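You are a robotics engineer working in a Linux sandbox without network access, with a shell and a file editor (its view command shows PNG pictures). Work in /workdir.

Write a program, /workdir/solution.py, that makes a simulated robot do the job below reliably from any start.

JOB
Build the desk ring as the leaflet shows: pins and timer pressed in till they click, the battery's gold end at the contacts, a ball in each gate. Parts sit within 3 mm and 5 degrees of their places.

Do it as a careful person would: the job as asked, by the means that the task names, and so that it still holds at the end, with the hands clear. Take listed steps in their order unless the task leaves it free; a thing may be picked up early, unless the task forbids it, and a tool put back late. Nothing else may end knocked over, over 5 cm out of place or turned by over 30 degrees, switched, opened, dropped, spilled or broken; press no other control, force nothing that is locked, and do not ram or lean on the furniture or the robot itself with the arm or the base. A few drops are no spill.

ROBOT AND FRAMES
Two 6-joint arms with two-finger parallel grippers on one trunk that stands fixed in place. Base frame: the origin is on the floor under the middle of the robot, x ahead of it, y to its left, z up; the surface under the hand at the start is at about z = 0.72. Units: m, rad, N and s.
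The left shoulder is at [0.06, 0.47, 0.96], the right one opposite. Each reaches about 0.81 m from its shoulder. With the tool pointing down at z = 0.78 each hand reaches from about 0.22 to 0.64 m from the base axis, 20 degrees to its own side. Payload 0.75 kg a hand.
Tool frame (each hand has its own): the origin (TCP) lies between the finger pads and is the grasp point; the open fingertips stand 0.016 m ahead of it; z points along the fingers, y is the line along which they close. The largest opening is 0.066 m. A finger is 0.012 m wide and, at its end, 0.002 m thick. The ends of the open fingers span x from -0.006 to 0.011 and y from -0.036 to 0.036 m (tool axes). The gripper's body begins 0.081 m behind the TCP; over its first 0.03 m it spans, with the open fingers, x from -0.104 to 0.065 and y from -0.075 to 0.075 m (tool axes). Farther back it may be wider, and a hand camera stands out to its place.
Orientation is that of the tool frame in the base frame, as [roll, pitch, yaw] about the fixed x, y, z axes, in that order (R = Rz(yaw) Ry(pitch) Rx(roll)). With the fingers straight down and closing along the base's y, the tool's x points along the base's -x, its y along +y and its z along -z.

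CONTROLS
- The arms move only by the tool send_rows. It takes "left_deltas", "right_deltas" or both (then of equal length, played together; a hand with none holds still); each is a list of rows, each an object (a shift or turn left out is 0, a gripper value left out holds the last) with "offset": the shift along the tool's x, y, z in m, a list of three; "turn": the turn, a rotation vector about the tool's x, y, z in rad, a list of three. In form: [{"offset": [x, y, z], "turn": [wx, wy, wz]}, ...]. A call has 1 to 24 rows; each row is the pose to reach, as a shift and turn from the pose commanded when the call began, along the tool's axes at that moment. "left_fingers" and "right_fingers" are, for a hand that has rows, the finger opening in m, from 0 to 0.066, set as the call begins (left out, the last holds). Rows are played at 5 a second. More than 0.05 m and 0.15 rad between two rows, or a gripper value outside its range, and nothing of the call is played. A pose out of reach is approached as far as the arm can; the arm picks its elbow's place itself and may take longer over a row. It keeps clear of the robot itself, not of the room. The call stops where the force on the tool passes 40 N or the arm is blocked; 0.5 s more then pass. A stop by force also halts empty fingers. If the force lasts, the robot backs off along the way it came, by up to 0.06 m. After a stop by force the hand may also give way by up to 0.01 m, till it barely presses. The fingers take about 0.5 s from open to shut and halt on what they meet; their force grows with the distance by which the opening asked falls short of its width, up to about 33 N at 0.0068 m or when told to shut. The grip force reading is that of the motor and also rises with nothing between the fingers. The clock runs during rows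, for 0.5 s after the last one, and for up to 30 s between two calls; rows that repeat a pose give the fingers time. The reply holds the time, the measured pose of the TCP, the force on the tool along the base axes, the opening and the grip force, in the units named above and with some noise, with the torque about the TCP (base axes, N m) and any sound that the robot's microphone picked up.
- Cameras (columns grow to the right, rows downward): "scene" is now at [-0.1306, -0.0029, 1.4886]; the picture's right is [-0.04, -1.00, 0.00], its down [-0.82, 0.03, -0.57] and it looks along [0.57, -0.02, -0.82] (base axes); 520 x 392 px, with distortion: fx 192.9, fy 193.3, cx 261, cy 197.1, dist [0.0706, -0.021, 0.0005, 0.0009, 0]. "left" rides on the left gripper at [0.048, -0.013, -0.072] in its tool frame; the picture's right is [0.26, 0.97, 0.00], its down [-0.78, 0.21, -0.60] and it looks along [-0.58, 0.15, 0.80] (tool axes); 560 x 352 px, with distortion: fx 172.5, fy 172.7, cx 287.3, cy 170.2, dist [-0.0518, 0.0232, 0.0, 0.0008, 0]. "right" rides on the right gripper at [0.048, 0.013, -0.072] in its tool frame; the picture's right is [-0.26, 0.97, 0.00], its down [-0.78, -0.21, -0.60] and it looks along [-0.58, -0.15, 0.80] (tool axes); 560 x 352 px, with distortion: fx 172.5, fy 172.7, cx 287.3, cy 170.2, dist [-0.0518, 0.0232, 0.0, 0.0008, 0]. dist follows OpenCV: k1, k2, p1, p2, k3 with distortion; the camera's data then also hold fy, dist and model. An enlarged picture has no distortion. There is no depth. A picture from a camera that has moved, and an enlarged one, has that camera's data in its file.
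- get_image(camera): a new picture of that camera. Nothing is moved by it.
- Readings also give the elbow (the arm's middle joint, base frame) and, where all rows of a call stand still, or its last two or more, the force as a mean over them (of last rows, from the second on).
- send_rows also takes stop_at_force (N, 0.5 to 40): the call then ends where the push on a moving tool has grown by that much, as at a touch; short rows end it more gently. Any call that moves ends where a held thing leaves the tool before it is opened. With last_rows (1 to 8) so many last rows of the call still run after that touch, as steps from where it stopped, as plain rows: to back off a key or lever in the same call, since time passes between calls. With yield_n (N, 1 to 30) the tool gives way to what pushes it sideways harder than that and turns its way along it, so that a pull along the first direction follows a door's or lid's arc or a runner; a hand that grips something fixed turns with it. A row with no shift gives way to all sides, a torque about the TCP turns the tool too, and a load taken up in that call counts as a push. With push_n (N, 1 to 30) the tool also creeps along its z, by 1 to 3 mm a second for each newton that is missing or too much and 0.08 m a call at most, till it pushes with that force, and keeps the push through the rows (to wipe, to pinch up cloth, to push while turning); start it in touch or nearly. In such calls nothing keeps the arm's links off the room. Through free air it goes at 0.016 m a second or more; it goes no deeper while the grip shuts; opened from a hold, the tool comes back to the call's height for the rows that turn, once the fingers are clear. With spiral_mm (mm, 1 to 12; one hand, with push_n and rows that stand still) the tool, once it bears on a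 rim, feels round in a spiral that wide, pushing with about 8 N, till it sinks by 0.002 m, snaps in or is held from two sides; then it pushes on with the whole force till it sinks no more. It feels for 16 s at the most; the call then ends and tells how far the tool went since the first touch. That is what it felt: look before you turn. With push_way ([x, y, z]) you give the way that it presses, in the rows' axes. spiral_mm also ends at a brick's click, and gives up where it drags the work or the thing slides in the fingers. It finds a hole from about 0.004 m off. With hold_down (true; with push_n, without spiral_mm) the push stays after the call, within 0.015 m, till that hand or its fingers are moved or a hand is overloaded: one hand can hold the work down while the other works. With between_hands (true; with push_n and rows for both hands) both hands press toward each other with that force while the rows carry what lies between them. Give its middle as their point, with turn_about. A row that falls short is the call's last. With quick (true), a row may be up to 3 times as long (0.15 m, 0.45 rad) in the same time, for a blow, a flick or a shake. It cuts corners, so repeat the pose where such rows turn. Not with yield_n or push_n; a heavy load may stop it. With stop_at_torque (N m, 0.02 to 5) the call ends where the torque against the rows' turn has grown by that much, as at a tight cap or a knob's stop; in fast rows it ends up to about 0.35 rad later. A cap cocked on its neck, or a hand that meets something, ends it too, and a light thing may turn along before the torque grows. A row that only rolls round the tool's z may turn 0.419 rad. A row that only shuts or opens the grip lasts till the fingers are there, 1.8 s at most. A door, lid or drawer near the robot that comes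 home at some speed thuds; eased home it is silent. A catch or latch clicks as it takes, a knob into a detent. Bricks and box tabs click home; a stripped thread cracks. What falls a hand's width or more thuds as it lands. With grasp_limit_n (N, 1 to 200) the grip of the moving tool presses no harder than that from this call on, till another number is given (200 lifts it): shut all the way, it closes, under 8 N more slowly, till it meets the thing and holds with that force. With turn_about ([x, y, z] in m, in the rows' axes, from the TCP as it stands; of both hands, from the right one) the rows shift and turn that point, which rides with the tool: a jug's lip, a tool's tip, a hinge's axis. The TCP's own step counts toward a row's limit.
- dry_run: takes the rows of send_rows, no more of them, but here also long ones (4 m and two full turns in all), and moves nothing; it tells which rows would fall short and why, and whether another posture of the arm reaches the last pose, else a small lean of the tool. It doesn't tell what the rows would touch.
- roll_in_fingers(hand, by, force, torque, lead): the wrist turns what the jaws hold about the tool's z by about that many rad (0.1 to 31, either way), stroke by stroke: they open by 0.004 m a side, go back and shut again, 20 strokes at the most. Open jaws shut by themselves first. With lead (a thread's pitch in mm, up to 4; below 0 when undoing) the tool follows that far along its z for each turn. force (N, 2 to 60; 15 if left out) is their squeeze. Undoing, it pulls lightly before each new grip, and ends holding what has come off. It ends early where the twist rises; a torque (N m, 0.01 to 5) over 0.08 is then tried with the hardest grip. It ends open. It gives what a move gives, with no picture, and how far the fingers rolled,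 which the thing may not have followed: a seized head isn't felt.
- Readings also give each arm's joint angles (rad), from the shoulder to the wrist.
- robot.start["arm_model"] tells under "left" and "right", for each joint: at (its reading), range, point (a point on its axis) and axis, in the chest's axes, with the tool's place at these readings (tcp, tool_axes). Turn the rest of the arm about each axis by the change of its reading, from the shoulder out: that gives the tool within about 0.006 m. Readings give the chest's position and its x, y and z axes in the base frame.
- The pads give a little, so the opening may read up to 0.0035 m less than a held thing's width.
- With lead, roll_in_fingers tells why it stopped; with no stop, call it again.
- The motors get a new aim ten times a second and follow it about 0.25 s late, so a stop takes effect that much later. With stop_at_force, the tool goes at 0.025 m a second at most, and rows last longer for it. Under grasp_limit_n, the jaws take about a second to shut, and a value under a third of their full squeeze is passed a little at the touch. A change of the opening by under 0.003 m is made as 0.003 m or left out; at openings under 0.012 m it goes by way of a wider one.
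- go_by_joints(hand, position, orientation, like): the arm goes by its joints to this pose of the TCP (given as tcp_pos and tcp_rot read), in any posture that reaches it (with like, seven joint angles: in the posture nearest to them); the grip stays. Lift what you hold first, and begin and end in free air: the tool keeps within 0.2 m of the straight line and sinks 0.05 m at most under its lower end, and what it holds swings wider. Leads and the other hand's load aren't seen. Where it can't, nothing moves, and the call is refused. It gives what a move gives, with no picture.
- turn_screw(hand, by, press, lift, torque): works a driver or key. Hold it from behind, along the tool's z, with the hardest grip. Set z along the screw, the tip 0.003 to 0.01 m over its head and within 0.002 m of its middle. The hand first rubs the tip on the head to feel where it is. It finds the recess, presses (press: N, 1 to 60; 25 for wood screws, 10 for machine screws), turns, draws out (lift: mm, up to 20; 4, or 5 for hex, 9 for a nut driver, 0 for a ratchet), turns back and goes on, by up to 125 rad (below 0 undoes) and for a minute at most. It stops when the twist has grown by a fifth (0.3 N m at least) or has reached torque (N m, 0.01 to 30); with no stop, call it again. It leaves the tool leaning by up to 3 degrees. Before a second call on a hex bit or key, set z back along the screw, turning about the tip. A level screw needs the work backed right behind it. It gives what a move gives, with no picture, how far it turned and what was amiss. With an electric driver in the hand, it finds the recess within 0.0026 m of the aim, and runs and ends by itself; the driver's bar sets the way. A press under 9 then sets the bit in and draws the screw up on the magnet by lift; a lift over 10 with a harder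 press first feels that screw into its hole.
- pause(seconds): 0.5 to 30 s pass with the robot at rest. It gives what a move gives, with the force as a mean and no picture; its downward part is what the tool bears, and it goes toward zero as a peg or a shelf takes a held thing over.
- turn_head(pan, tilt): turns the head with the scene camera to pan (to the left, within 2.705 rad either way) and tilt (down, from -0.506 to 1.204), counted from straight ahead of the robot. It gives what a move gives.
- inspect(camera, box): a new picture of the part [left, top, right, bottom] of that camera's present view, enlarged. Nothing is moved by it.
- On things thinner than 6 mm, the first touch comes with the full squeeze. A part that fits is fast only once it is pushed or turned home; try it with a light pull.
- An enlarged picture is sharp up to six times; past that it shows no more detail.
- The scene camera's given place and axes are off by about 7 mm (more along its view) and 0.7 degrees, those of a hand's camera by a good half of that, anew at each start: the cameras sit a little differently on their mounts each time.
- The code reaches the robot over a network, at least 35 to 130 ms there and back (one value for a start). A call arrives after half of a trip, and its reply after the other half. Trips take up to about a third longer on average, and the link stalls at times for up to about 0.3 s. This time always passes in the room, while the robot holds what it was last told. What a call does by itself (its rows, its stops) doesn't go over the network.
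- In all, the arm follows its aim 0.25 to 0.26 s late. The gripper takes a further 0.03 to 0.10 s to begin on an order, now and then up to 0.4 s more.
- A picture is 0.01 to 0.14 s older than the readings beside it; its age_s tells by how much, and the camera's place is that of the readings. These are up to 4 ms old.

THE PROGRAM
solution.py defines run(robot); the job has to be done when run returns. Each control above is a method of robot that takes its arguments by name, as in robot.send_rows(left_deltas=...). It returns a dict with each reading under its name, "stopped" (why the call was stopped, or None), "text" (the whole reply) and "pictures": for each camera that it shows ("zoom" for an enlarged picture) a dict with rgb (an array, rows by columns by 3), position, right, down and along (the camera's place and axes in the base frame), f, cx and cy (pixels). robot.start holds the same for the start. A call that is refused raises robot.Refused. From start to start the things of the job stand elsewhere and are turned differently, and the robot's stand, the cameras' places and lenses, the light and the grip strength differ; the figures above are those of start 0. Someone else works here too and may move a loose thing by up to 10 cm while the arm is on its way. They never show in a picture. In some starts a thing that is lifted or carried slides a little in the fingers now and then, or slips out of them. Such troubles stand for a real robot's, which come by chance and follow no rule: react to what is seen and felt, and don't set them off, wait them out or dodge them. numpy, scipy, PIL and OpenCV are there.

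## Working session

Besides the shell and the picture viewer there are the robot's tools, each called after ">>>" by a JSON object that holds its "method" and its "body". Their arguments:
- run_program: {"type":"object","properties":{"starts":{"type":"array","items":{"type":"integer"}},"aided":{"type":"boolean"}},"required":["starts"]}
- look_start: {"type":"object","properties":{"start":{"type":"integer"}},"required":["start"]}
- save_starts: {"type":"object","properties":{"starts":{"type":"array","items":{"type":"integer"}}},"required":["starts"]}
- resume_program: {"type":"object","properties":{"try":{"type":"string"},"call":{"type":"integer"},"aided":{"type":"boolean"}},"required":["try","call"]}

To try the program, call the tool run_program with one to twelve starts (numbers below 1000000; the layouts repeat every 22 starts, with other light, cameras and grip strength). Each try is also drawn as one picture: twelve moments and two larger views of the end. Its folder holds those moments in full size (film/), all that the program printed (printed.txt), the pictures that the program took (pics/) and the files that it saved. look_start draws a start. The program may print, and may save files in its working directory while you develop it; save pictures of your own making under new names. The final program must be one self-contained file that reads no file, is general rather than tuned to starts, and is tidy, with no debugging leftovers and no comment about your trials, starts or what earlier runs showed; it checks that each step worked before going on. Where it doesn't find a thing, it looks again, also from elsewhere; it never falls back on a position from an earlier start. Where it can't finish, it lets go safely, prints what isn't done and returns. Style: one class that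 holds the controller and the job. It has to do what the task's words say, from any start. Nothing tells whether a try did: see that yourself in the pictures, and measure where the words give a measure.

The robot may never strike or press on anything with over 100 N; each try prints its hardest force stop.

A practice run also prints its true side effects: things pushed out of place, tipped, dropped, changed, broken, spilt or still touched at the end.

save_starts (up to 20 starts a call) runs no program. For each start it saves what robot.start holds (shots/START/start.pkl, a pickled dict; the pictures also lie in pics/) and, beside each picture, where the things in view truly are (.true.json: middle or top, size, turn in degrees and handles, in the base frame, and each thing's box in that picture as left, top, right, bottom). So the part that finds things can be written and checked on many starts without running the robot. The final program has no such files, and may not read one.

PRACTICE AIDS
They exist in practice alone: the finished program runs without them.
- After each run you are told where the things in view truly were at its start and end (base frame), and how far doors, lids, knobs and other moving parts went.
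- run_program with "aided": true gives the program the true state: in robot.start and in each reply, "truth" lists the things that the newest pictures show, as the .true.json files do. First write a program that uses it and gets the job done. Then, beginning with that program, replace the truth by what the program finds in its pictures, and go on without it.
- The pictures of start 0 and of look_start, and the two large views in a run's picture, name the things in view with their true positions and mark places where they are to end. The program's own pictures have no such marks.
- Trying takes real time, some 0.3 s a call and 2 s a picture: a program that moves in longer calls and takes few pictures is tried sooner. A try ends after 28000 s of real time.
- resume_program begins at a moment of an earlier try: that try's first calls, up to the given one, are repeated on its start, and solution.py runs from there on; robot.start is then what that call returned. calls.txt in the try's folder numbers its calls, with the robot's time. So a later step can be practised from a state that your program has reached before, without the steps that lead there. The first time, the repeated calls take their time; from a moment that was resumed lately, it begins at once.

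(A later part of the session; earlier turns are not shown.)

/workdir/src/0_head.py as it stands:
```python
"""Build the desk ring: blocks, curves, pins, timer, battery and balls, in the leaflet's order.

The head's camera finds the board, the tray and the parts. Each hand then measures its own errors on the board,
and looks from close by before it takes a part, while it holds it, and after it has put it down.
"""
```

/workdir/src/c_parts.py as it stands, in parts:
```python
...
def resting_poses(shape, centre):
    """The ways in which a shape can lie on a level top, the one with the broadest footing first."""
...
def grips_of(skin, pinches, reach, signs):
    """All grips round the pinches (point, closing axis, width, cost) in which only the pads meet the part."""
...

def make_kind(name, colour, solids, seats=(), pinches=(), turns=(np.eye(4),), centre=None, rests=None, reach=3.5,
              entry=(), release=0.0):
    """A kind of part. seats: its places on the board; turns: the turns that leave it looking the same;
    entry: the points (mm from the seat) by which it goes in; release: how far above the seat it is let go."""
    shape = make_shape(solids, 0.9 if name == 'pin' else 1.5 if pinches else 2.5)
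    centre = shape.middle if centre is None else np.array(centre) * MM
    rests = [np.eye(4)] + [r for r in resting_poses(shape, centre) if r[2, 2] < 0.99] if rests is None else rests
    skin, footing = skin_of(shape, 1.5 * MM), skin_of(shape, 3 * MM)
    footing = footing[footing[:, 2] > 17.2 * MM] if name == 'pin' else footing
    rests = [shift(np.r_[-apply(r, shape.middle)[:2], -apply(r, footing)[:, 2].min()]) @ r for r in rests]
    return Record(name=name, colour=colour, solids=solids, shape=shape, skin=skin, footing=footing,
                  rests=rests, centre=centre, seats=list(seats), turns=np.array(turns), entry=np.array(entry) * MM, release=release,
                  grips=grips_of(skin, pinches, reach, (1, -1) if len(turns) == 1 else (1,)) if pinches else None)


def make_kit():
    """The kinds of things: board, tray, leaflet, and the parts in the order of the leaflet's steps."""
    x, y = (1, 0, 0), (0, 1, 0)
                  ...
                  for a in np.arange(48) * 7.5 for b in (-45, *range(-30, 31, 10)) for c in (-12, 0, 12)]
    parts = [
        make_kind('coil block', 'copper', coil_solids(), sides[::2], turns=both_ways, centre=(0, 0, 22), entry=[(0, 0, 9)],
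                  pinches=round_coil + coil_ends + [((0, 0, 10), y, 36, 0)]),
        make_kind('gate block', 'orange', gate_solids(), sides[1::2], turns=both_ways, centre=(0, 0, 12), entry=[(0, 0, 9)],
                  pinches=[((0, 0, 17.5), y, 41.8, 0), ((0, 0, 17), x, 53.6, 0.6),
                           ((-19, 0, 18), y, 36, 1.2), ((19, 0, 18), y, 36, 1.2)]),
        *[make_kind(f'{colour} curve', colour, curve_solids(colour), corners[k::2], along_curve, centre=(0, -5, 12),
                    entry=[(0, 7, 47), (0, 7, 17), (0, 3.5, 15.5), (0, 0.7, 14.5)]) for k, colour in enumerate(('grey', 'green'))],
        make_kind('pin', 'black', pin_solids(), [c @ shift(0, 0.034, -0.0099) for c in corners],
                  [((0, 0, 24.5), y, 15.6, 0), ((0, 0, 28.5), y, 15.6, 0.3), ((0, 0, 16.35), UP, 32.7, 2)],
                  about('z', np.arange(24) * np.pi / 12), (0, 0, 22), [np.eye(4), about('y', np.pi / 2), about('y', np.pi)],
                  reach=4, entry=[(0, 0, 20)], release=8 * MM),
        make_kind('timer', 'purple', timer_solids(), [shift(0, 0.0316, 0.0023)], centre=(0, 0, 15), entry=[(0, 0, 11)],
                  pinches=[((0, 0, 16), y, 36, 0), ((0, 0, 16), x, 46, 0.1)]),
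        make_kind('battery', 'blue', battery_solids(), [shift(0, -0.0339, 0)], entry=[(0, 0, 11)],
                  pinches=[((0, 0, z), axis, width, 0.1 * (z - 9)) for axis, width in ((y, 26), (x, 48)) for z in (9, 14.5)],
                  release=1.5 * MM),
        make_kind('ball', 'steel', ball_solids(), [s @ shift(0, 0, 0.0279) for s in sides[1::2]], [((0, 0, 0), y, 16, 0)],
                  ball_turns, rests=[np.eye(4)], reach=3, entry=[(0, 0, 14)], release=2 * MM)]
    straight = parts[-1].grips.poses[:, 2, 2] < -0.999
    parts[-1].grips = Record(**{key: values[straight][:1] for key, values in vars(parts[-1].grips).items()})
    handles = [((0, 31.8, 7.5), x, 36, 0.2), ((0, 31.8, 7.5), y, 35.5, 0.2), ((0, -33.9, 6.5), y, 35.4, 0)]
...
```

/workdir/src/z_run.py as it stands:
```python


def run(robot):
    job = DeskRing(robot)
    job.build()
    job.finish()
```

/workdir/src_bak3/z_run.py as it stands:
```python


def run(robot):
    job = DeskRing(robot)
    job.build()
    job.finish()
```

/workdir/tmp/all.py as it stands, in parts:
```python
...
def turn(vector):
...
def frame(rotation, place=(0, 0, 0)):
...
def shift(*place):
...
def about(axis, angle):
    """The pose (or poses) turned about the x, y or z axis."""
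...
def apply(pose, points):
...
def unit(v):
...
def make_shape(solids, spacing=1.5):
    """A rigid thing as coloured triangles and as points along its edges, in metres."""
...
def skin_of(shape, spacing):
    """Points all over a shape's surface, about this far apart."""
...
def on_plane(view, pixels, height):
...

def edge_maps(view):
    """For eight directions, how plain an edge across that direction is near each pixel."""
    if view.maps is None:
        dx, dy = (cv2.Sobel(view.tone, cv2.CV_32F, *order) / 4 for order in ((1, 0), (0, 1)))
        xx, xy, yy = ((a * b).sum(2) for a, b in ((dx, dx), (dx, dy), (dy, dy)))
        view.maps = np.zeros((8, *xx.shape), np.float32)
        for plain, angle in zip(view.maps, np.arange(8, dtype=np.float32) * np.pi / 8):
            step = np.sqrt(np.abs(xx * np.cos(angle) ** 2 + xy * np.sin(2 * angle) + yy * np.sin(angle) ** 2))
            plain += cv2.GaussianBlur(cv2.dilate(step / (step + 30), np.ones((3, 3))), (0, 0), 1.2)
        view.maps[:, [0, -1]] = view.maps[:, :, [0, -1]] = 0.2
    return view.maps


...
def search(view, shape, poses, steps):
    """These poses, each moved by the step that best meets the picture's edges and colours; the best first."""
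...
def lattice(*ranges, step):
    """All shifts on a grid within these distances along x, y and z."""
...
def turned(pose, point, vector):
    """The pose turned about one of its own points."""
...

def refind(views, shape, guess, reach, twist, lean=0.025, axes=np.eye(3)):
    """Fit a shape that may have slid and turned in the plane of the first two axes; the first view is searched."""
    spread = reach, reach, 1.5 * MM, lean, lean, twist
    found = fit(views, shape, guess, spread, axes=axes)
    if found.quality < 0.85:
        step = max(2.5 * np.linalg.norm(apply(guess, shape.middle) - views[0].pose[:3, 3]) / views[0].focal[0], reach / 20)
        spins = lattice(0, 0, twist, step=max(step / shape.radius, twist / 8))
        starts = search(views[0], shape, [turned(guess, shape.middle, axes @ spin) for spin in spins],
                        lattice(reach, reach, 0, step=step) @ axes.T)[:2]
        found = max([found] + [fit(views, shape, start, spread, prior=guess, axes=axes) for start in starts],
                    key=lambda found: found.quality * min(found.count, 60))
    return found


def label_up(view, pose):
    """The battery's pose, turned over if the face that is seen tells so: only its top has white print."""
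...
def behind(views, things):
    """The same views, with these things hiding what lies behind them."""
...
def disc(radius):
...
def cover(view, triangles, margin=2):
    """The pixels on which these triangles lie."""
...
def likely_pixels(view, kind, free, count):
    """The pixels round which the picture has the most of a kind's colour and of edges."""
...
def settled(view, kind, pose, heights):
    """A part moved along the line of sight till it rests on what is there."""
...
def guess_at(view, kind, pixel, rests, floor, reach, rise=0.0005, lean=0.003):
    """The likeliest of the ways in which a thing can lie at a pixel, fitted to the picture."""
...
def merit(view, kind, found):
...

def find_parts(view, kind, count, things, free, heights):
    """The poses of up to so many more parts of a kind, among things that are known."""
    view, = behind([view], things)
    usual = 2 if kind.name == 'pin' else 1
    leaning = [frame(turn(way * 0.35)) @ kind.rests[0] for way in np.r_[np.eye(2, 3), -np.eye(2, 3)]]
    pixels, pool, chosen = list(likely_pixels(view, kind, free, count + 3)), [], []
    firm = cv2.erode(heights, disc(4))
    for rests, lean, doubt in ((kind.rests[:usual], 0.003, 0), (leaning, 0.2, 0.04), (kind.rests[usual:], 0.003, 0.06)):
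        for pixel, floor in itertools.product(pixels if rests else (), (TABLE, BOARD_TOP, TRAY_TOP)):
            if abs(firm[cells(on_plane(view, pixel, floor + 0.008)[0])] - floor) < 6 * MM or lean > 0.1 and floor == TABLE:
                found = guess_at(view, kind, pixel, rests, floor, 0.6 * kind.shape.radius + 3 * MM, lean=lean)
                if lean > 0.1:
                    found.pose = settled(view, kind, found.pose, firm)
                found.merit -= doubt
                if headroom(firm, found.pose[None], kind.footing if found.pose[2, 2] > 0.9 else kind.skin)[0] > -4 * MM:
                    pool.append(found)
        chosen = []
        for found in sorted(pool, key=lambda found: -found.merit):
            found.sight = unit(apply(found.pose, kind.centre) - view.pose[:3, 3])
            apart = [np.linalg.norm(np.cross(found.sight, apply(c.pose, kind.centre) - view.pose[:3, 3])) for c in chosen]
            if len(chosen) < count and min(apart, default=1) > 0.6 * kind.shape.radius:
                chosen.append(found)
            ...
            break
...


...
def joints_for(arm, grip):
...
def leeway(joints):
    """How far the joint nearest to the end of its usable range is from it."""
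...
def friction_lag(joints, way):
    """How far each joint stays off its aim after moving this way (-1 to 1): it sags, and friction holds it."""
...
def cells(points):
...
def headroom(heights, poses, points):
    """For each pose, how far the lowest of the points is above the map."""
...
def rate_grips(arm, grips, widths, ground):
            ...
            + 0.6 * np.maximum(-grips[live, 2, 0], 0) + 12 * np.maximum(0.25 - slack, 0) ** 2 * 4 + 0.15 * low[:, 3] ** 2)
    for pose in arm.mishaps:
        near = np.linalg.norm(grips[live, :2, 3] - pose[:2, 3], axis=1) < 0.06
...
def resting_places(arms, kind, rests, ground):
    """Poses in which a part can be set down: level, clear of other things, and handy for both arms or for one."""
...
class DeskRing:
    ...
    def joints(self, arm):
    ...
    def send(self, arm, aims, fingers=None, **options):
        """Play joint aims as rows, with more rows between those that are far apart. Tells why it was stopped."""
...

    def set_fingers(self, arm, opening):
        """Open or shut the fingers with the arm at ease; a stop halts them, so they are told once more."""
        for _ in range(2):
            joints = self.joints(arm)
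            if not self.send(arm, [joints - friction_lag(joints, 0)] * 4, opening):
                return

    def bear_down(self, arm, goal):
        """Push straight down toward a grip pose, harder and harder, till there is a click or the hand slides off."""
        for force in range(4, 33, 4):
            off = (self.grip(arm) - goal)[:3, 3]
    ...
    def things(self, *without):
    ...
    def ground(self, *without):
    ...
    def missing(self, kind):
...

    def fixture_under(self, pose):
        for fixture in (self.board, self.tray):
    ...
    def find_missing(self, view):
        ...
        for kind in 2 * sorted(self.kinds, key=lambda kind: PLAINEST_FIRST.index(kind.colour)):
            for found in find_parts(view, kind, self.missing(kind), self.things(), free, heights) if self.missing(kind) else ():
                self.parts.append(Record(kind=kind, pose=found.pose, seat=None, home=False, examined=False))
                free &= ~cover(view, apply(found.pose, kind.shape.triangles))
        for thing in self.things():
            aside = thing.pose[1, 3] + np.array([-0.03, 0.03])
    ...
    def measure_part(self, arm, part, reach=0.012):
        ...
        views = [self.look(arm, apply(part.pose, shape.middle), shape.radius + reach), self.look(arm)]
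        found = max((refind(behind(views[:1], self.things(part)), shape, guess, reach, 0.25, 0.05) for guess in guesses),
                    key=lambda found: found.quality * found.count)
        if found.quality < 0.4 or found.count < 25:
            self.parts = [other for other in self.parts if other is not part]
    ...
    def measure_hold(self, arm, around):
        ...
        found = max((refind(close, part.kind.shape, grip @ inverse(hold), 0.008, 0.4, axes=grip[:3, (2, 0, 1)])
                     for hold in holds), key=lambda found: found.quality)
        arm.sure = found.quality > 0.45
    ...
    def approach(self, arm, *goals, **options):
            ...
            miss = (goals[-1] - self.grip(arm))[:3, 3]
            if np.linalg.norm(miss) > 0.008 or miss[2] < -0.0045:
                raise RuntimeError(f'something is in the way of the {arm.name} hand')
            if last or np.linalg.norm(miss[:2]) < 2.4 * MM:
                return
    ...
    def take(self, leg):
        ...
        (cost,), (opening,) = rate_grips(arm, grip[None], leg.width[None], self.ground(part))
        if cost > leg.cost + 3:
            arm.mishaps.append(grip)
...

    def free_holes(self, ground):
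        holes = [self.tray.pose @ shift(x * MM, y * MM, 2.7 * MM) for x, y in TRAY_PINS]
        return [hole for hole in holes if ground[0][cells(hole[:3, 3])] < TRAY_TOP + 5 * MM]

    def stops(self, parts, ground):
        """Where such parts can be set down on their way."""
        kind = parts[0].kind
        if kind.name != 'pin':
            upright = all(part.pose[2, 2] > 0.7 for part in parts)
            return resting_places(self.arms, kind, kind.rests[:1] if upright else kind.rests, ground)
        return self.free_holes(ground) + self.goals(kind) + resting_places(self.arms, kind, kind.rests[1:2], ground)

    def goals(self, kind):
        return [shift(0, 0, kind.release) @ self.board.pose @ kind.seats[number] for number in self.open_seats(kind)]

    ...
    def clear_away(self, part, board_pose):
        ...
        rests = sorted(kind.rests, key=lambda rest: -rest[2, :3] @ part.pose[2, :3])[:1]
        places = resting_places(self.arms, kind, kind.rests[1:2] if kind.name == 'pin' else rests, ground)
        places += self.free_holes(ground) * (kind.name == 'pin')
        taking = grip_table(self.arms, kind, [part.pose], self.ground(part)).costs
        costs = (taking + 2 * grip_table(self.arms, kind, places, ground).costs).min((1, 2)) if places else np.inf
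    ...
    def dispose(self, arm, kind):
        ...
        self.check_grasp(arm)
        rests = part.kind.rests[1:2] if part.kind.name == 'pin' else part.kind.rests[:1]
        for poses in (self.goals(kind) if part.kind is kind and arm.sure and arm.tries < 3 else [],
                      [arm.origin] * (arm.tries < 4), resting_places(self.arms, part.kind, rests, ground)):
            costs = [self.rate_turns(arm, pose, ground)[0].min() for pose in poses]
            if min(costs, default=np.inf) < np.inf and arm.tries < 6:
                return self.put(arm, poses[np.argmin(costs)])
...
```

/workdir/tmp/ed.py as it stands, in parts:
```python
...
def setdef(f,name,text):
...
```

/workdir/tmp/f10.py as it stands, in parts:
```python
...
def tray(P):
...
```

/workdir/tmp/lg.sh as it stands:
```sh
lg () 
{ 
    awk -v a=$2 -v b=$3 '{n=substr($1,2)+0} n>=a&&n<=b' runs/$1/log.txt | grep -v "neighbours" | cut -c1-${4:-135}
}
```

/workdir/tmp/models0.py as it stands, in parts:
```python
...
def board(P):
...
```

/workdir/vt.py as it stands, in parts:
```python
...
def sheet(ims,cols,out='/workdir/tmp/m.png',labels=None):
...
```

```bash
cd /workdir; . tmp/lg.sh; lg 025_start24 78 84 150; echo ...; lg 025_start24 326 348 150;  echo ...; lg 025_start24 426 474 150 | grep -v travel; echo; lg 025_start33 116 123 150
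```

```text
[78 57s]   fit#14 fixture board q0.77 n450 [-0.8 -0.2 -0.1][ 0.1  0.1 -0.1]
[78 60s] LEG coil block right cost 7.2 from [ 648.5 -126.1  719.9] tilt 30 w 53.3 hold [  0.  -19.2  39.5] skew [0. 0. 0.] to [380.  30. 734.]
[79 60s]   travel left [ 300.  600. 1030.] [ 2.9  0.4 -3.1][-0.4  0.8  0.1]
[81 60s]   travel right [ 629.6 -129.9  819.5] [-0.9  1.2 -3.3][ 0.   0.5 -0.3]
[83 60s]   fit#15 > coil block q0.09 n422 [-12.7  -7.7  -0. ][ 0.   0.1 -1.2]
[83 60s] TROUBLE a coil block is not where it was 
...
[326 131s]   line take [ 0.3  0.3 -1.5][ 0. -0.  0.] F [ 3.9  1.1 -2.1] w14.6 
[328 131s]   travel left [547.2 230.7 829.1] [-0.1 -0.1 -0.9][ 0.2  0.1 -0.3]
[330 132s]   fit#95 > pin q0.68 n101 [-1.4 -2.8 -3. ][-15.9   4.4  -0. ]
[330 132s]   fit#96 fixture board q0.64 n822 [ 0.6 -1.7  0.5][0.  0.2 0.2]
[331 132s]   line approach [-0.3  0.6 -2.8][ 0.   0.2 -0.1] F [-0.9  0.8  1. ] w14.6 
[332 132s]   line insert [ 1.1 -0.4  7.2][-0.3  0.   0.2] F [-4.4  3.2 10.1] w14.6 None
[333 132s]   !! send_rows True the left : [0.0013, 0.0185, -0.0231] / stopped in row 2 (left hand): SANK; CM
[335 132s]   fit#97 > pin q0.32 n91 [2.2 5.4 0.7][ 4.8 -1.   0.1]
[335 133s]   fit#98 fixture board q0.54 n556 [-0.   0.7  0.4][0.1 0.  0.9]
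[335 133s] PUT pin seat held [ 4.4 15.2 -8.1][-0.7 -0.4 -0.7]
[335 133s] TROUBLE the pin has not found its hole 
[337 133s]   line lower [-1.7  1.  -7.4][0.4 0.6 0.5] F [1.4 0.1 4.8] w14.6 [-0. -0. -1.]
[339 133s]   line let_go [ 0.2  0.5 -6.4][ 0.5  0.8 -0. ] F [-1.3 -0.4 -2.5] w26.7 
[341 133s]   travel left [ 300.  600. 1030.] [ 0.7 -0.4 -4.5][-0.4  1.  -0. ]
...
[426 165s]   line press [ 0.2 -0.1 -0.1][-0.2 -0.1 -0. ] F [ 0.9 -1.2  5.3] w0.0 [-0. -0. -2.]
[427 165s]   bear 4 [-0.3  0.6  7. ][ 0. -0. -0.] F [-0.7  0.6 12.5]
[428 165s]   !! send_rows False heard: snap
[428 165s]   bear 8 [-0.3  0.8  3. ][ 0.   0.1 -0. ] F [ 1.5 -1.1 13.9]
[429 166s]   line press [-2.7 -0.  -2.9][ 0.1  0.1 -0. ] F [-0.4  0.4 -2.4] w0.0 
[432 166s]   fit#128 > pin q0.62 n148 [ 0.6 -0.2 -0.6][-0.6  0.1 -1.3]
[432 166s]   fit#129 fixture board q0.56 n626 [0.6 1.1 0.4][ 0.  -0.   0.2]
[433 167s]   line approach [ 0.   0.2 -1.4][-0.1 -0.2  0. ] F [ 1.9 -0.9  0.8] w0.0 
[434 167s]   line press [-0.9 -0.5 -1.7][-0.2 -0.   0. ] F [-0.9  0.7  7.2] w0.0 [-0. -0. -2.]
[435 167s]   bear 4 [-0.2 -0.6  6.6][-0.3 -0.1 -0.1] F [ 0.2 -1.1 12. ]
[436 167s]   !! send_rows False heard: snap
[436 167s]   bear 8 [-0.7 -0.3  2.7][-0.1  0.  -0.1] F [ 0.6 -1.1 14.8]
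[437 167s]   line press [-1.4 -0.1 -3.8][ 0.2  0.2 -0.1] F [-0.4 -0.5 -2. ] w0.0 
[437 167s] LEG timer right cost 6.8 from [ 413.3 -256.9  739.9] tilt 0 w 36.0 hold [ 0.   0.  28.5] skew [0. 0. 0.] to [ 365. -105.  720.]
[441 168s]   fit#130 > timer q0.40 n276 [-0.7  1.5 -0.6][ 0.2  0.7 -1.3]
[441 168s] TROUBLE a timer is not where it was 
[453 174s] SURVEY edge 0.335 board [445.4 121.2] -89 missing [] [('ball', 361, -193, 728), ('ball', 355, -62, 728), ('batt', 369, 285, 720), ('time', 
[453 174s] LEG timer right cost 6.8 from [ 411.7 -256.3  739.9] tilt 0 w 36.0 hold [ 0.   0.  28.5] skew [0. 0. 0.] to [ 365. -105.  720.]
[456 175s]   fit#131 > timer q0.39 n276 [ 0.4 -1.7 -0.8][1.4 2.6 0.5]
[456 175s] TROUBLE a timer is not where it was 
[468 181s] SURVEY edge 0.335 board [445.4 121.2] -89 missing [] [('ball', 361, -193, 728), ('ball', 355, -62, 728), ('batt', 369, 285, 720), ('time', 
[468 181s] LEG timer right cost 6.9 from [ 411.7 -256.3  739.9] tilt 0 w 46.0 hold [ 0.   0.  28.5] skew [0. 0. 0.] to [ 365. -105.  720.]
[472 182s]   fit#132 > timer q0.46 n282 [3.7 0.8 1.8][0.6 2.3 0.2]
[473 182s]   line approach [-0.5  2.4 -1.8][ 0.1  0.4 -0.1] F [0.6 0.5 2.4] w59.5 
[474 182s]   line approach [-1.5  2.2 -4.3][-0.   0.7 -0.2] F [ 3.   1.3 -0.9] w59.5 

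[116 59s]   fit#25 > coil block q0.70 n446 [-0.1  0.5 -0.5][0.1 0.3 0.1]
[116 60s]   fit#26 fixture board q0.65 n808 [ 0.1  0.2 -0.7][-0.2  0.2  0.1]
[116 60s] PUT coil block seat 1 [-0.2  0.4 -0. ][0.3 0.1 0. ]
[116 61s] LEG gate block right cost 2.5 from [ 574.1 -160.8  720. ] tilt 23 w 41.8 hold [ 4.8  0.  29. ] skew [0. 0. 0.] to [449.1  16.9 734. ]
[118 61s]   travel left [ 300.  600. 1030.] [ 1.2 -0.1 -4.4][-0.3  0.7  0.2]
[120 61s]   travel right [ 571.4 -164.8  809.1] [-1.1 -1.5 -2.6][-0.4  0.5  0.2]
[122 61s]   fit#27 > gate block q0.00 n405 [-1.3  0.6  0. ][-0.  -0.   0.4]
[122 61s] TROUBLE a gate block is not where it was 
```

```bash
cd /workdir; python - <<'E'
from vt import *
ims=[cv2.imread(f'runs/025_start24/fits/{k:03d}.jpg')[...,::-1] for k in (95,97,130,132)]
sheet([cv2.resize(i,None,fx=.62,fy=.62,interpolation=cv2.INTER_AREA) for i in ims],2,labels=[95,97,130,132])
E
. tmp/lg.sh; lg 025_start23 222 228 150; lg 025_start33 362 368 150;  lg 025_start22 273 278 200; grep "\[27[3-9]" runs/025_start22/log.txt | grep SURVEY | cut -c1-400
```

```text
[223 91s]   fit#51 > gate block q0.81 n392 [0.1 0.6 3.1][-0.4 -0.3  0.3]
[223 91s]   fit#52 fixture board q0.79 n680 [-1.2 -1.4 -0.3][-0.2 -0.2  0. ]
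[224 91s]   line approach [-2.   0.8 -1. ][0.  0.9 0.1] F [-3.2  2.5  4.7] w53.0 
[225 91s]   line insert [ 0.6 -0.3 -0.4][-0.3  0.2  0.3] F [ 5.6 -2.6 16.4] w53.0 [-0. -0. -5.]
[226 91s]   !! send_rows True stopped in row 2 (left hand): the force on the tool passed its limit at 40 N (the readings are from after the stop); CM
[228 91s]   line let_go [-0.8  1.8 -6.7][ 0.1  0.5 -0.1] F [-0.9  0.7 -2.1] w65.8 
[363 138s]   fit#115 > pin q0.80 n134 [ 0.9 -0.9  3.1][ 1.6  1.6 -0.4]
[364 138s]   line approach [ 1.7 -1.4 -4.9][-0.2  0.5 -0.3] F [-2.5 -3.8  2. ] w14.6 
[365 138s]   line put [ 1.  -2.3  2.2][-0.1  0.8 -0.2] F [-6.  -8.9 15.3] w14.4 [-0.  -0.  -1.5]
[366 138s]   !! send_rows True stopped in row 2 (right hand): the force on the tool passed its limit at 40 N (the readings are from after the stop); C
[368 138s]   line let_go [-0.6 -0.9 -5.1][-0.5  0.3 -0.2] F [-1.1 -0.1 -2.4] w30.0 
[274 88s] SURVEY edge 0.299 board [418.3 -52.1] -91 missing [] [('batt', 581, 166, 720), ('time', 351, -471, 720), ('pin', 519, 47, 730), ('pin', 318, 50, 733), ('pin', 317, -152, 734), ('ball', 315, 
[274 93s] LEG pin right cost 9.0 from [ 617.5 -327.5  728. ] tilt 7 w 15.6 hold [-11.9   0.   22.9] skew [0. 0. 0.] to [ 425.8 -244.2  747.9]
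[275 94s]   travel right [ 640.4 -328.6  799.9] [-2.1  2.3 -0.4][-0.   0.1  0.1]
[277 94s]   fit#83 > pin q0.68 n200 [-1.  -0.5  0.7][-1.2  0.9 -0.3]
[277 94s]   fit#84 > pin q0.49 n163 [-1.  -0.8 -0.9][-0.2  2.1 -0.4]
[278 94s]   line approach [1.1 1.  2.2][ 0.  -0.3  0.1] F [-2.9  0.   1.7] w29.9 
[274 88s] SURVEY edge 0.299 board [418.3 -52.1] -91 missing [] [('batt', 581, 166, 720), ('time', 351, -471, 720), ('pin', 519, 47, 730), ('pin', 318, 50, 733), ('pin', 317, -152, 734), ('ball', 315, -229, 728), ('ball', 339, -278, 728), ('pin', 617, -328, 728)]
```

View /workdir/tmp/m.png

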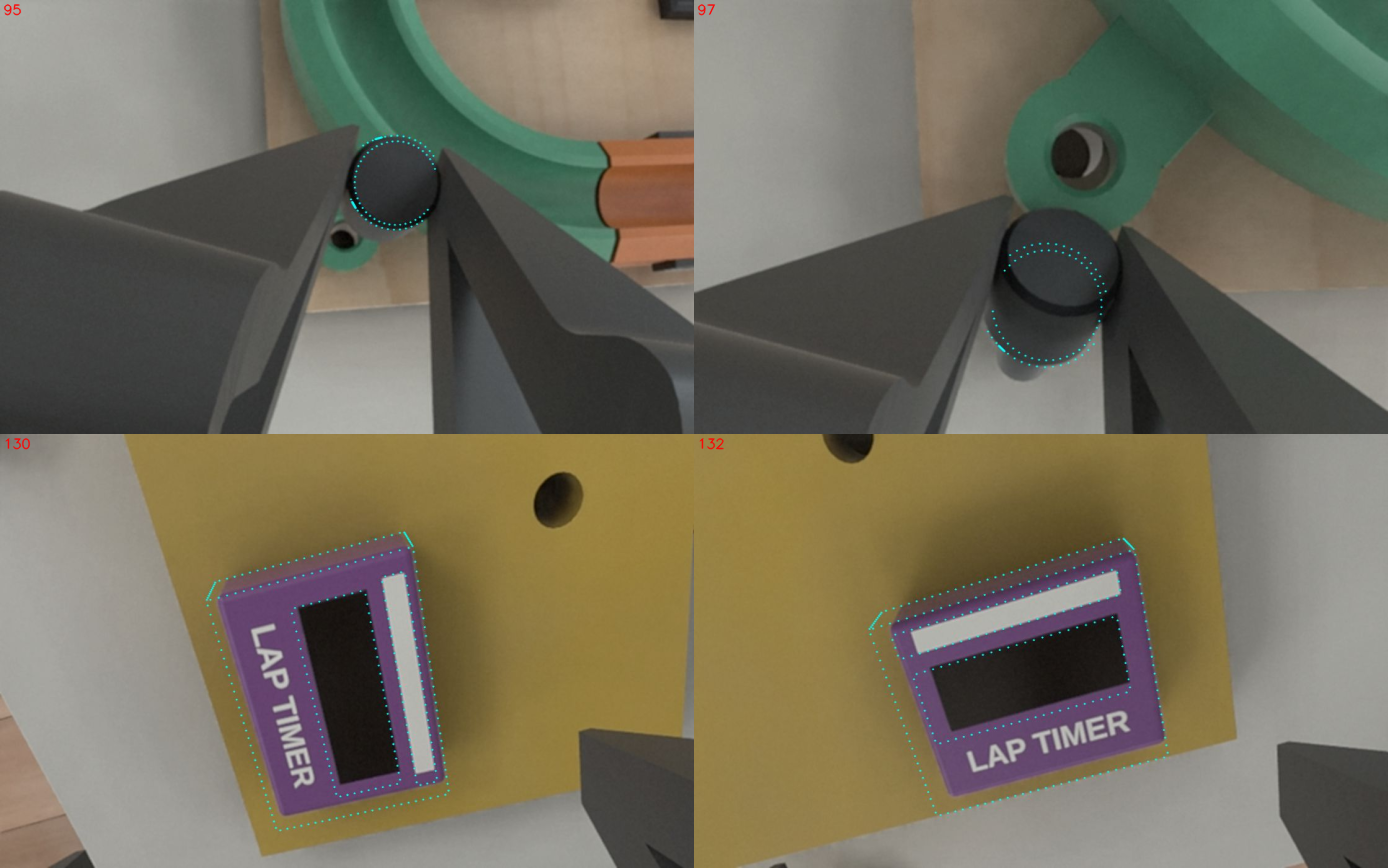

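View /workdir/tmp/m.png

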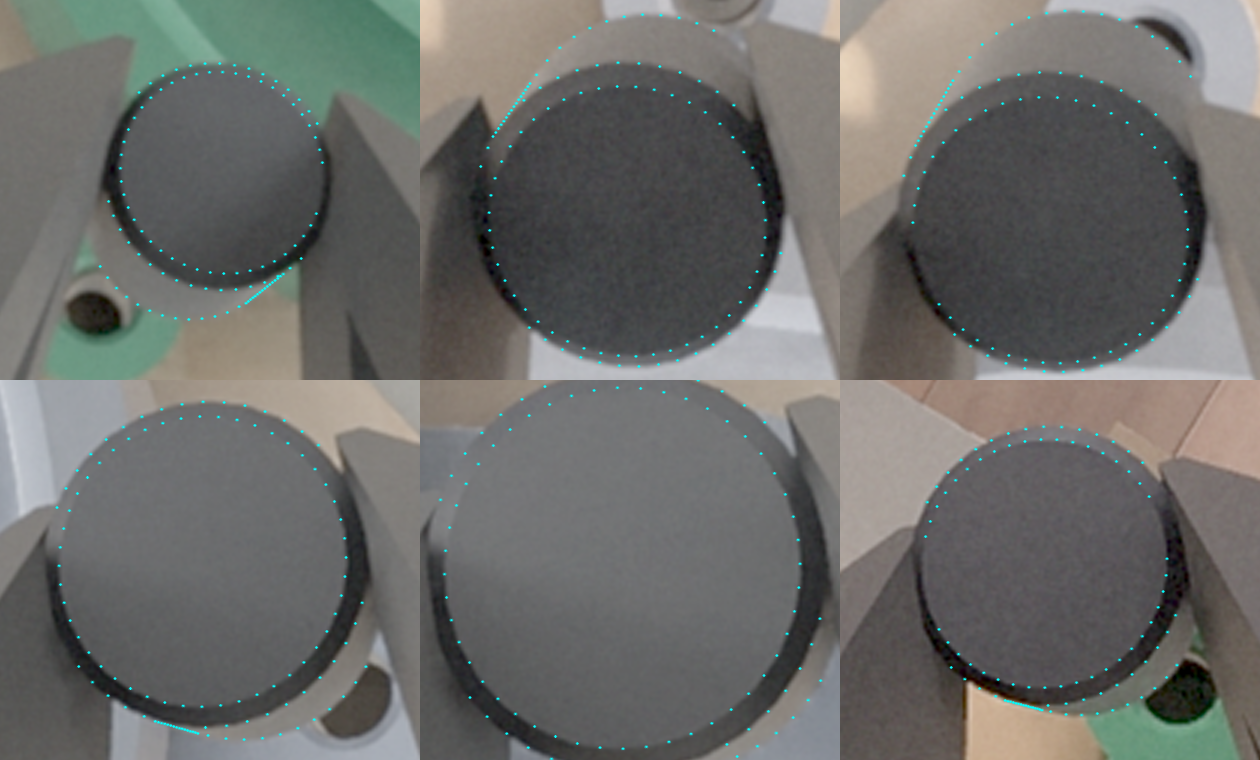

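```bash
cd /workdir; cat > tmp/f13.py <<'E'
from tmp.ed import *
# ---- kit
setdef('c','make_kind','''
def make_kind(name, colour, solids, seats=(), pinches=(), turns=(np.eye(4),), centre=None, rests=None, reach=3.5,
              entry=(), release=0.0, nests=(), waits=()):
    """A kind of part.

    seats: its places on the board; nests: its places in the tray; waits: where on the board it can wait beside a seat;
    turns: the turns that leave it looking the same; entry: the points (mm from the seat) by which it goes in;
    release: how far above the seat it is let go."""
    shape = make_shape(solids, {'pin': 0.9, 'ball': 0.7}.get(name, 1.5 if pinches else 2.5))
    centre = shape.middle if centre is None else np.array(centre) * MM
    rests = [np.eye(4)] + [r for r in resting_poses(shape, centre) if r[2, 2] < 0.99] if rests is None else rests
    skin, footing = skin_of(shape, 1.5 * MM), skin_of(shape, 3 * MM)
    rests = [shift(np.r_[-apply(r, shape.middle)[:2], -apply(r, footing)[:, 2].min()]) @ r for r in rests]
    return Record(name=name, colour=colour, solids=solids, shape=shape, skin=skin, footing=footing, centre=centre,
                  rests=rests, seats=seats, nests=nests, waits=waits, turns=np.array(turns), entry=np.array(entry) * MM,
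                  release=release, grips=grips_of(skin, pinches, reach, (1, -1) if len(turns) == 1 else (1,)) if pinches else None)
''')
rep('c','''entry=[(0, 7, 47), (0, 7, 17), (0, 3.5, 15.5), (0, 0.7, 14.5)]) for k, colour in enumerate(('grey', 'green'))],''',
 '''entry=[(0, 7, 47), (0, 7, 17), (0, 3.5, 15.5), (0, 0.7, 14.5)], waits=corners @ shift(0, 0.022, 0))
          for k, colour in enumerate(('grey', 'green'))],''',
 '''(0, 0, 22), [np.eye(4), about('y', np.pi / 2), about('y', np.pi)],
                  reach=4, entry=[(0, 0, 20)], release=8 * MM),''','''(0, 0, 22), [about('y', np.pi / 2), about('y', np.pi)], reach=4,
                  entry=[(0, 0, 20)], release=8 * MM, nests=[shift(np.array([*hole, 2.7]) * MM) for hole in TRAY_PINS]),''',
 '''                  pinches=[((0, 0, 16), y, 36, 0), ((0, 0, 16), x, 46, 0.1)]),''','''                  pinches=[((0, 0, 16), y, 36, 0), ((0, 0, 16), x, 46, 0.1)],
                  nests=shift(0.075, -0.025, 0.012) @ about('z', np.arange(4) * np.pi / 2)),''')
# ---- fitting
setdef('d','refind','''
def refind(views, shape, guess, reach, twist, lean=0.025, axes=np.eye(3)):
    """Fit a shape that may have slid and turned in the plane of the first two axes; the first view is searched."""
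    spread = reach, reach, 1.5 * MM, lean, lean, twist
    fits = [fit(views, shape, guess, spread, axes=axes)]
    if fits[0].quality < 0.85:
        step = max(2.5 * np.linalg.norm(apply(guess, shape.middle) - views[0].pose[:3, 3]) / views[0].focal[0], reach / 20)
        spins = lattice(0, 0, twist, step=max(step / shape.radius, twist / 8))
        starts = search(views[0], shape, [turned(guess, shape.middle, axes @ spin) for spin in spins],
                        lattice(reach, reach, 0, step=step) @ axes.T)
        fits += [fit(views, shape, start, spread, prior=guess, axes=axes) for start in starts[:2]]
        if shape.radius < 0.02:
            fits += [fit(views, shape, start, spread, (3, 2.5, 1.5, 1, 1), guess, axes) for start in starts]
    return max(fits, key=edges_met)
''')
rep('d','''def edge_maps(view):''','''def edges_met(found):
    return found.quality * found.count


def edge_maps(view):''')
setdef('e','find_parts','''
def find_parts(view, kind, count, things, free, heights, places):
    """The poses of up to so many more parts of a kind, among things that are known; places are made for such parts."""
    view, = behind([view], things)
    leaning = [frame(turn(way * 0.35)) @ kind.rests[0] for way in np.r_[np.eye(2, 3), -np.eye(2, 3)]]
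    pixels, firm = list(likely_pixels(view, kind, free, count + 3)), cv2.erode(heights, disc(4))
    pool = [fit([view], kind.shape, place, (0.003, 0.003, 0.001, 0.01, 0.01, 0.05), (4, 3, 2, 1.5, 1, 1)) for place in places]
    for found in pool:
        found.merit = merit(view, kind, found) + 0.04
    for rests, lean, doubt in ((kind.rests[:1], 0.003, 0), (leaning, 0.2, 0.04), (kind.rests[1:], 0.003, 0.06)):
        for pixel, floor in itertools.product(pixels if rests else (), (TABLE, BOARD_TOP, TRAY_TOP)):
            if abs(firm[cells(on_plane(view, pixel, floor + 0.008)[0])] - floor) < 6 * MM or lean > 0.1 and floor == TABLE:
                found = guess_at(view, kind, pixel, rests, floor, 0.6 * kind.shape.radius + 3 * MM, lean=lean)
                if lean > 0.1:
                    found.pose = settled(view, kind, found.pose, firm)
                found.merit -= doubt
                if headroom(firm, found.pose[None], kind.footing)[0] > -4 * MM:
                    pool.append(found)
        chosen = []
        for found in sorted(pool, key=lambda found: -found.merit):
            sight = unit(apply(found.pose, kind.centre) - view.pose[:3, 3])
            apart = [np.linalg.norm(np.cross(sight, apply(c.pose, kind.centre) - view.pose[:3, 3])) for c in chosen]
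            if len(chosen) < count and min(apart, default=1) > 0.6 * kind.shape.radius:
                chosen.append(found)
        if len(chosen) == count and chosen[-1].merit > 1.0:
            break
    return [found.pose for found in chosen if found.merit > 0.85]
''')
# ---- planning
rep('g','''    for pose in arm.mishaps:''','''    farther = shift(6 * MM * unit((grips[live, :3, 3] - arm.shoulder) * (1, 1, 0))) @ grips[live]
    base += 3 * (leeway(joints_for(arm, farther)) < 0)
    for pose in arm.mishaps:''')
# ---- control
setdef('h','set_fingers','''
    def set_fingers(self, arm, opening):
        """Open or shut the fingers with the arm at ease; a stop halts them, so they are told once more."""
        for _ in range(2):
            at_ease = self.joints(arm) - friction_lag(self.joints(arm), 0)
            if opening and np.abs(arm.aim - at_ease).max() > 0.03:
                self.send(arm, list(np.linspace(arm.aim, at_ease, 5)[1:]))
            if not self.send(arm, [at_ease] * 4, opening):
                return
''')
# ---- job
rep('i','''            for found in find_parts(view, kind, self.missing(kind), self.things(), free, heights) if self.missing(kind) else ():
                self.parts.append(Record(kind=kind, pose=found.pose, seat=None, home=False, examined=False))
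                free &= ~cover(view, apply(found.pose, kind.shape.triangles))
''','''            if self.missing(kind):
                places = self.vacant([*self.goals(kind), *(self.tray.pose @ nest for nest in kind.nests)], kind)
                for pose in find_parts(view, kind, self.missing(kind), self.things(), free, heights, places):
                    self.parts.append(Record(kind=kind, pose=pose, seat=None, home=False, examined=False))
                    free &= ~cover(view, apply(pose, kind.shape.triangles))
''','''    def fixture_under(self, pose):''','''    def vacant(self, poses, kind):
        """Those of these poses in which no part of the kind is known to be."""
        middles = [apply(part.pose, kind.centre) for part in self.things() if part.kind is kind]
        return [pose for pose in poses if all(np.linalg.norm(apply(pose, kind.centre) - middle) > 0.014 for middle in middles)]

    def fixture_under(self, pose):''',
'''        found = max((refind(behind(views[:1], self.things(part)), shape, guess, reach, 0.25, 0.05) for guess in guesses),
                    key=lambda found: found.quality * found.count)
''','''        close = behind(views[:1], self.things(part))
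        found = max((refind(close, shape, guess, reach, 0.25, 0.05) for guess in guesses), key=edges_met)
        if found.quality < 0.55:
            other = max((refind(close, shape, shift(0, 0, rise * MM) @ guess, reach, 0.25, 0.2)
                         for guess in guesses for rise in (-8, -4, 4, 8)), key=edges_met)
            found = other if other.quality > max(0.5, 1.2 * found.quality) else found
''','''                     for hold in holds), key=lambda found: found.quality)''','''                     for hold in holds), key=edges_met)''',
'''            if np.linalg.norm(miss) > 0.008 or miss[2] < -0.0045:
''','''            if np.linalg.norm(miss[:2]) > 0.008 or not -0.0045 < miss[2] < 0.014:
''','''            if last or np.linalg.norm(miss[:2]) < 2.4 * MM:''','''            if last or np.linalg.norm(miss[:2]) < 2.4 * MM and miss[2] < 4.5 * MM:''',
'if cost > leg.cost + 3:','if cost > leg.cost + 4.5:',
'''        holes = [self.tray.pose @ shift(x * MM, y * MM, 2.7 * MM) for x, y in TRAY_PINS]
''','''        holes = [self.tray.pose @ nest for nest in kind.nests] if kind.name == 'pin' else []
''','def free_holes(self, ground):','def free_holes(self, kind, ground):',
'''        places = resting_places(self.arms, kind, kind.rests[1:2] if kind.name == 'pin' else rests, ground)
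        places += self.free_holes(ground) * (kind.name == 'pin')
''','''        places = resting_places(self.arms, kind, rests, ground) + self.free_holes(kind, ground)
''','''        rests = part.kind.rests[1:2] if part.kind.name == 'pin' else part.kind.rests[:1]
''','','''part.kind is kind and arm.sure and arm.tries < 3''','''part.kind is kind and arm.tries < 3''',
'''[arm.origin] * (arm.tries < 4), resting_places(self.arms, part.kind, rests, ground)):''','''[arm.origin] * (arm.tries < 4),
                      resting_places(self.arms, part.kind, part.kind.rests[:1], ground) + self.free_holes(part.kind, ground),
                      self.goals(kind) if part.kind is kind else []):''')
setdef('i','stops','''
    def stops(self, parts, ground):
        """Where such parts can be set down on their way."""
        kind = parts[0].kind
        tumbled = kind.name != 'pin' and any(part.pose[2, 2] < 0.7 for part in parts)
        waits = [self.board.pose @ wait for wait in kind.waits]
        return (resting_places(self.arms, kind, kind.rests if tumbled else kind.rests[:1], ground)
                + [wait for wait in waits if headroom(ground[2], wait[None], kind.footing)[0] > -MM]
                + self.free_holes(kind, ground) + self.goals(kind) * (kind.name == 'pin'))
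''')
E
python tmp/f13.py; cat tmp/mk_over.py; grep -n "rests" src/*.py | cut -c1-170
```

```text
exec(open('/workdir/vt.py').read())
import time
def load_over(s):
    d=glob.glob(f'/workdir/runs/01[34]_start{s}')[0]
    vs=[make_view(p,told_pose(p)) for p in map(loadpic,sorted(glob.glob(d+'/pics/*zoom*.png')))]
    o=overhead(vs,np.array([.2,-.68]),np.array([.95,.68])); o.rgb=o.tone.clip(0,255).astype(np.uint8)
    return o,pickle.load(open(d+'/truth.pkl','rb'))
if __name__=='__main__':
    t=time.time(); board,tray,leaf,parts=make_kit(); print(time.time()-t,[(k.name,len(k.grips.costs),len(k.skin),len(k.rests)) for k in [board]+parts])
    ims=[]
    for s in (31,27):
        t=time.time(); o,T=load_over(s); print(time.time()-t,near_edge(o))
        C=dict(zip(COLOURS,o.colours))
        for trio in (('orange','green','grey'),('wood','yellow','black'),('purple','table','blue')):
            ims.append(cv2.resize((np.dstack([C[c] for c in trio])*255).astype(np.uint8),None,fx=.33,fy=.33,interpolation=cv2.INTER_AREA))
    sheet(ims,3)
src/c_parts.py:104:    rests = []
src/c_parts.py:106:        if stable and area > 2e-4 and all(rest[2, :3] @ normal > -0.9 for rest in rests):
src/c_parts.py:107:            rests.append(frame(turn_between(unit(np.array(normal) + (0, 1e-9, 0)), -UP)))
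src/c_parts.py:108:    return rests
src/c_parts.py:126:def make_kind(name, colour, solids, seats=(), pinches=(), turns=(np.eye(4),), centre=None, rests=None, reach=3.5,
src/c_parts.py:135:    rests = [np.eye(4)] + [r for r in resting_poses(shape, centre) if r[2, 2] < 0.99] if rests is None else rests
src/c_parts.py:137:    rests = [shift(np.r_[-apply(r, shape.middle)[:2], -apply(r, footing)[:, 2].min()]) @ r for r in rests]
src/c_parts.py:139:                  rests=rests, seats=seats, nests=nests, waits=waits, turns=np.array(turns), entry=np.array(entry) * MM,
src/c_parts.py:176:                  ball_turns, rests=[np.eye(4)], reach=3, entry=[(0, 0, 14)], release=2 * MM)]
src/c_parts.py:180:    board = make_kind('board', 'wood', board_solids(), pinches=handles, centre=(0, 0, 0), rests=[np.eye(4)], reach=2.5)
src/c_parts.py:181:    tray = make_kind('tray', 'yellow', tray_solids(), rests=[np.eye(4)])
src/c_parts.py:182:    return board, tray, make_kind('leaflet', 'white', leaflet_solids(), rests=[np.eye(4)]), parts
src/e_find.py:106:    """A part moved along the line of sight till it rests on what is there."""
src/e_find.py:112:def guess_at(view, kind, pixel, rests, floor, reach, rise=0.0005, lean=0.003):
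src/e_find.py:115:    for rest in rests:
src/e_find.py:139:    guesses = (guess_at(view, kind, pixel, kind.rests, TABLE, reach, **freedom)
src/e_find.py:153:    leaning = [frame(turn(way * 0.35)) @ kind.rests[0] for way in np.r_[np.eye(2, 3), -np.eye(2, 3)]]
src/e_find.py:158:    for rests, lean, doubt in ((kind.rests[:1], 0.003, 0), (leaning, 0.2, 0.04), (kind.rests[1:], 0.003, 0.06)):
src/e_find.py:159:        for pixel, floor in itertools.product(pixels if rests else (), (TABLE, BOARD_TOP, TRAY_TOP)):
src/e_find.py:161:                found = guess_at(view, kind, pixel, rests, floor, 0.6 * kind.shape.radius + 3 * MM, lean=lean)
src/g_plan.py:95:def resting_places(arms, kind, rests, ground):
src/g_plan.py:105:    for rest, yaw in itertools.product(rests, np.arange(1 if kind.name == 'ball' else 24) * np.pi / 12):
src/g_plan.py:111:            for _ in range(count if len(rests) == 1 else 1):
src/i_job.py:348:        return (resting_places(self.arms, kind, kind.rests if tumbled else kind.rests[:1], ground)
src/i_job.py:410:        rests = sorted(kind.rests, key=lambda rest: -rest[2, :3] @ part.pose[2, :3])[:1]
src/i_job.py:411:        places = resting_places(self.arms, kind, rests, ground) + self.free_holes(kind, ground)
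src/i_job.py:486:                      resting_places(self.arms, part.kind, part.kind.rests[:1], ground) + self.free_holes(part.kind, ground),
```

```bash
cd /workdir && ls && ls src tmp runs && wc -l src/*.py && cat tmp/mk.sh && cat tmp/devsol.py
```

```text
__pycache__
all.py
dev.py
log.txt
mont.py
pics
runs
shots
solution.py
src
src_bak1
src_bak2
src_bak3
start0
tmp
vt.py
runs:
015_start5
016_start5
017_start0
017_start15
017_start5
018_start15
018_start27
018_start37
018_start49
018_start5
018_start59
019_start5
020_start5
021_start22
021_start23
021_start24
021_start25
021_start26
022_start25
022_start36
024_start22
024_start23
024_start24
024_start31
024_start33
025_start22
025_start23
025_start24
025_start31
025_start33

src:
0_head.py
a_geom.py
b_shape.py
c_parts.py
d_view.py
e_find.py
f_kin.py
g_plan.py
h_control.py
i_job.py
z_run.py

tmp:
I.pkl
a.txt
all.py
an18.py
an21.py
b.txt
bdata.pkl
det22.pkl
det22.png
det23.pkl
det23.png
det24.pkl
det24.png
det25.pkl
det25.png
det26.pkl
det26.png
det27.pkl
det27.png
det28.pkl
det28.png
det29.pkl
det29.png
det30.pkl
det30.png
det31.pkl
det31.png
det32.pkl
det32.png
det33.pkl
det33.png
det34.pkl
det34.png
det35.pkl
det35.png
det36.pkl
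det36.png
det37.pkl
det37.png
det38.pkl
det38.png
det39.pkl
det39.png
det40.pkl
det40.png
det41.pkl
det41.png
dev.py
devsol.py
e1.py
e2.py
e3.py
e4.py
e5.py
e6.py
ed.py
exp_011.py
exp_common.py
f1.py
f10.py
f11.py
f12.py
f13.py
f2.py
f3.py
f4.py
f5.py
f6.py
f7.py
f8.py
f9.py
fitpin.py
lay.py
lay2.py
legs.py
lg.sh
m.png
m2.png
mk.sh
mk_over.py
models0.py
o31.txt
over22.pkl
over23.pkl
over24.pkl
over25.pkl
over26.pkl
over27.pkl
over28.pkl
over29.pkl
over30.pkl
over31.pkl
over32.pkl
over33.pkl
over34.pkl
over35.pkl
over36.pkl
over37.pkl
over38.pkl
over39.pkl
over40.pkl
over41.pkl
src_old
sum.py
sym.py
sym.txt
sym31.pkl
sym32.pkl
sym33.pkl
sym36.pkl
sym39.pkl
sym40.pkl
symall.sh
t.py
t2.py
t_find.py
t_mem.py
t_plan.py
vt_old.py
why.py
    5 src/0_head.py
   83 src/a_geom.py
  115 src/b_shape.py
  182 src/c_parts.py
  236 src/d_view.py
  175 src/e_find.py
   70 src/f_kin.py
  152 src/g_plan.py
  218 src/h_control.py
  552 src/i_job.py
    6 src/z_run.py
 1794 total
# assemble the real, self-contained solution.py
cd /workdir; cat src/0_head.py src/[a-y]_*.py src/z_run.py > solution.py; python -m pyflakes solution.py 2>/dev/null; python -c "import ast;ast.parse(open('/workdir/solution.py').read())"; wc -l solution.py
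exec(open('/workdir/tmp/dev.py').read())
os.environ['KEEP']='1'
def run(robot): guarded(Dev(robot).all)
```

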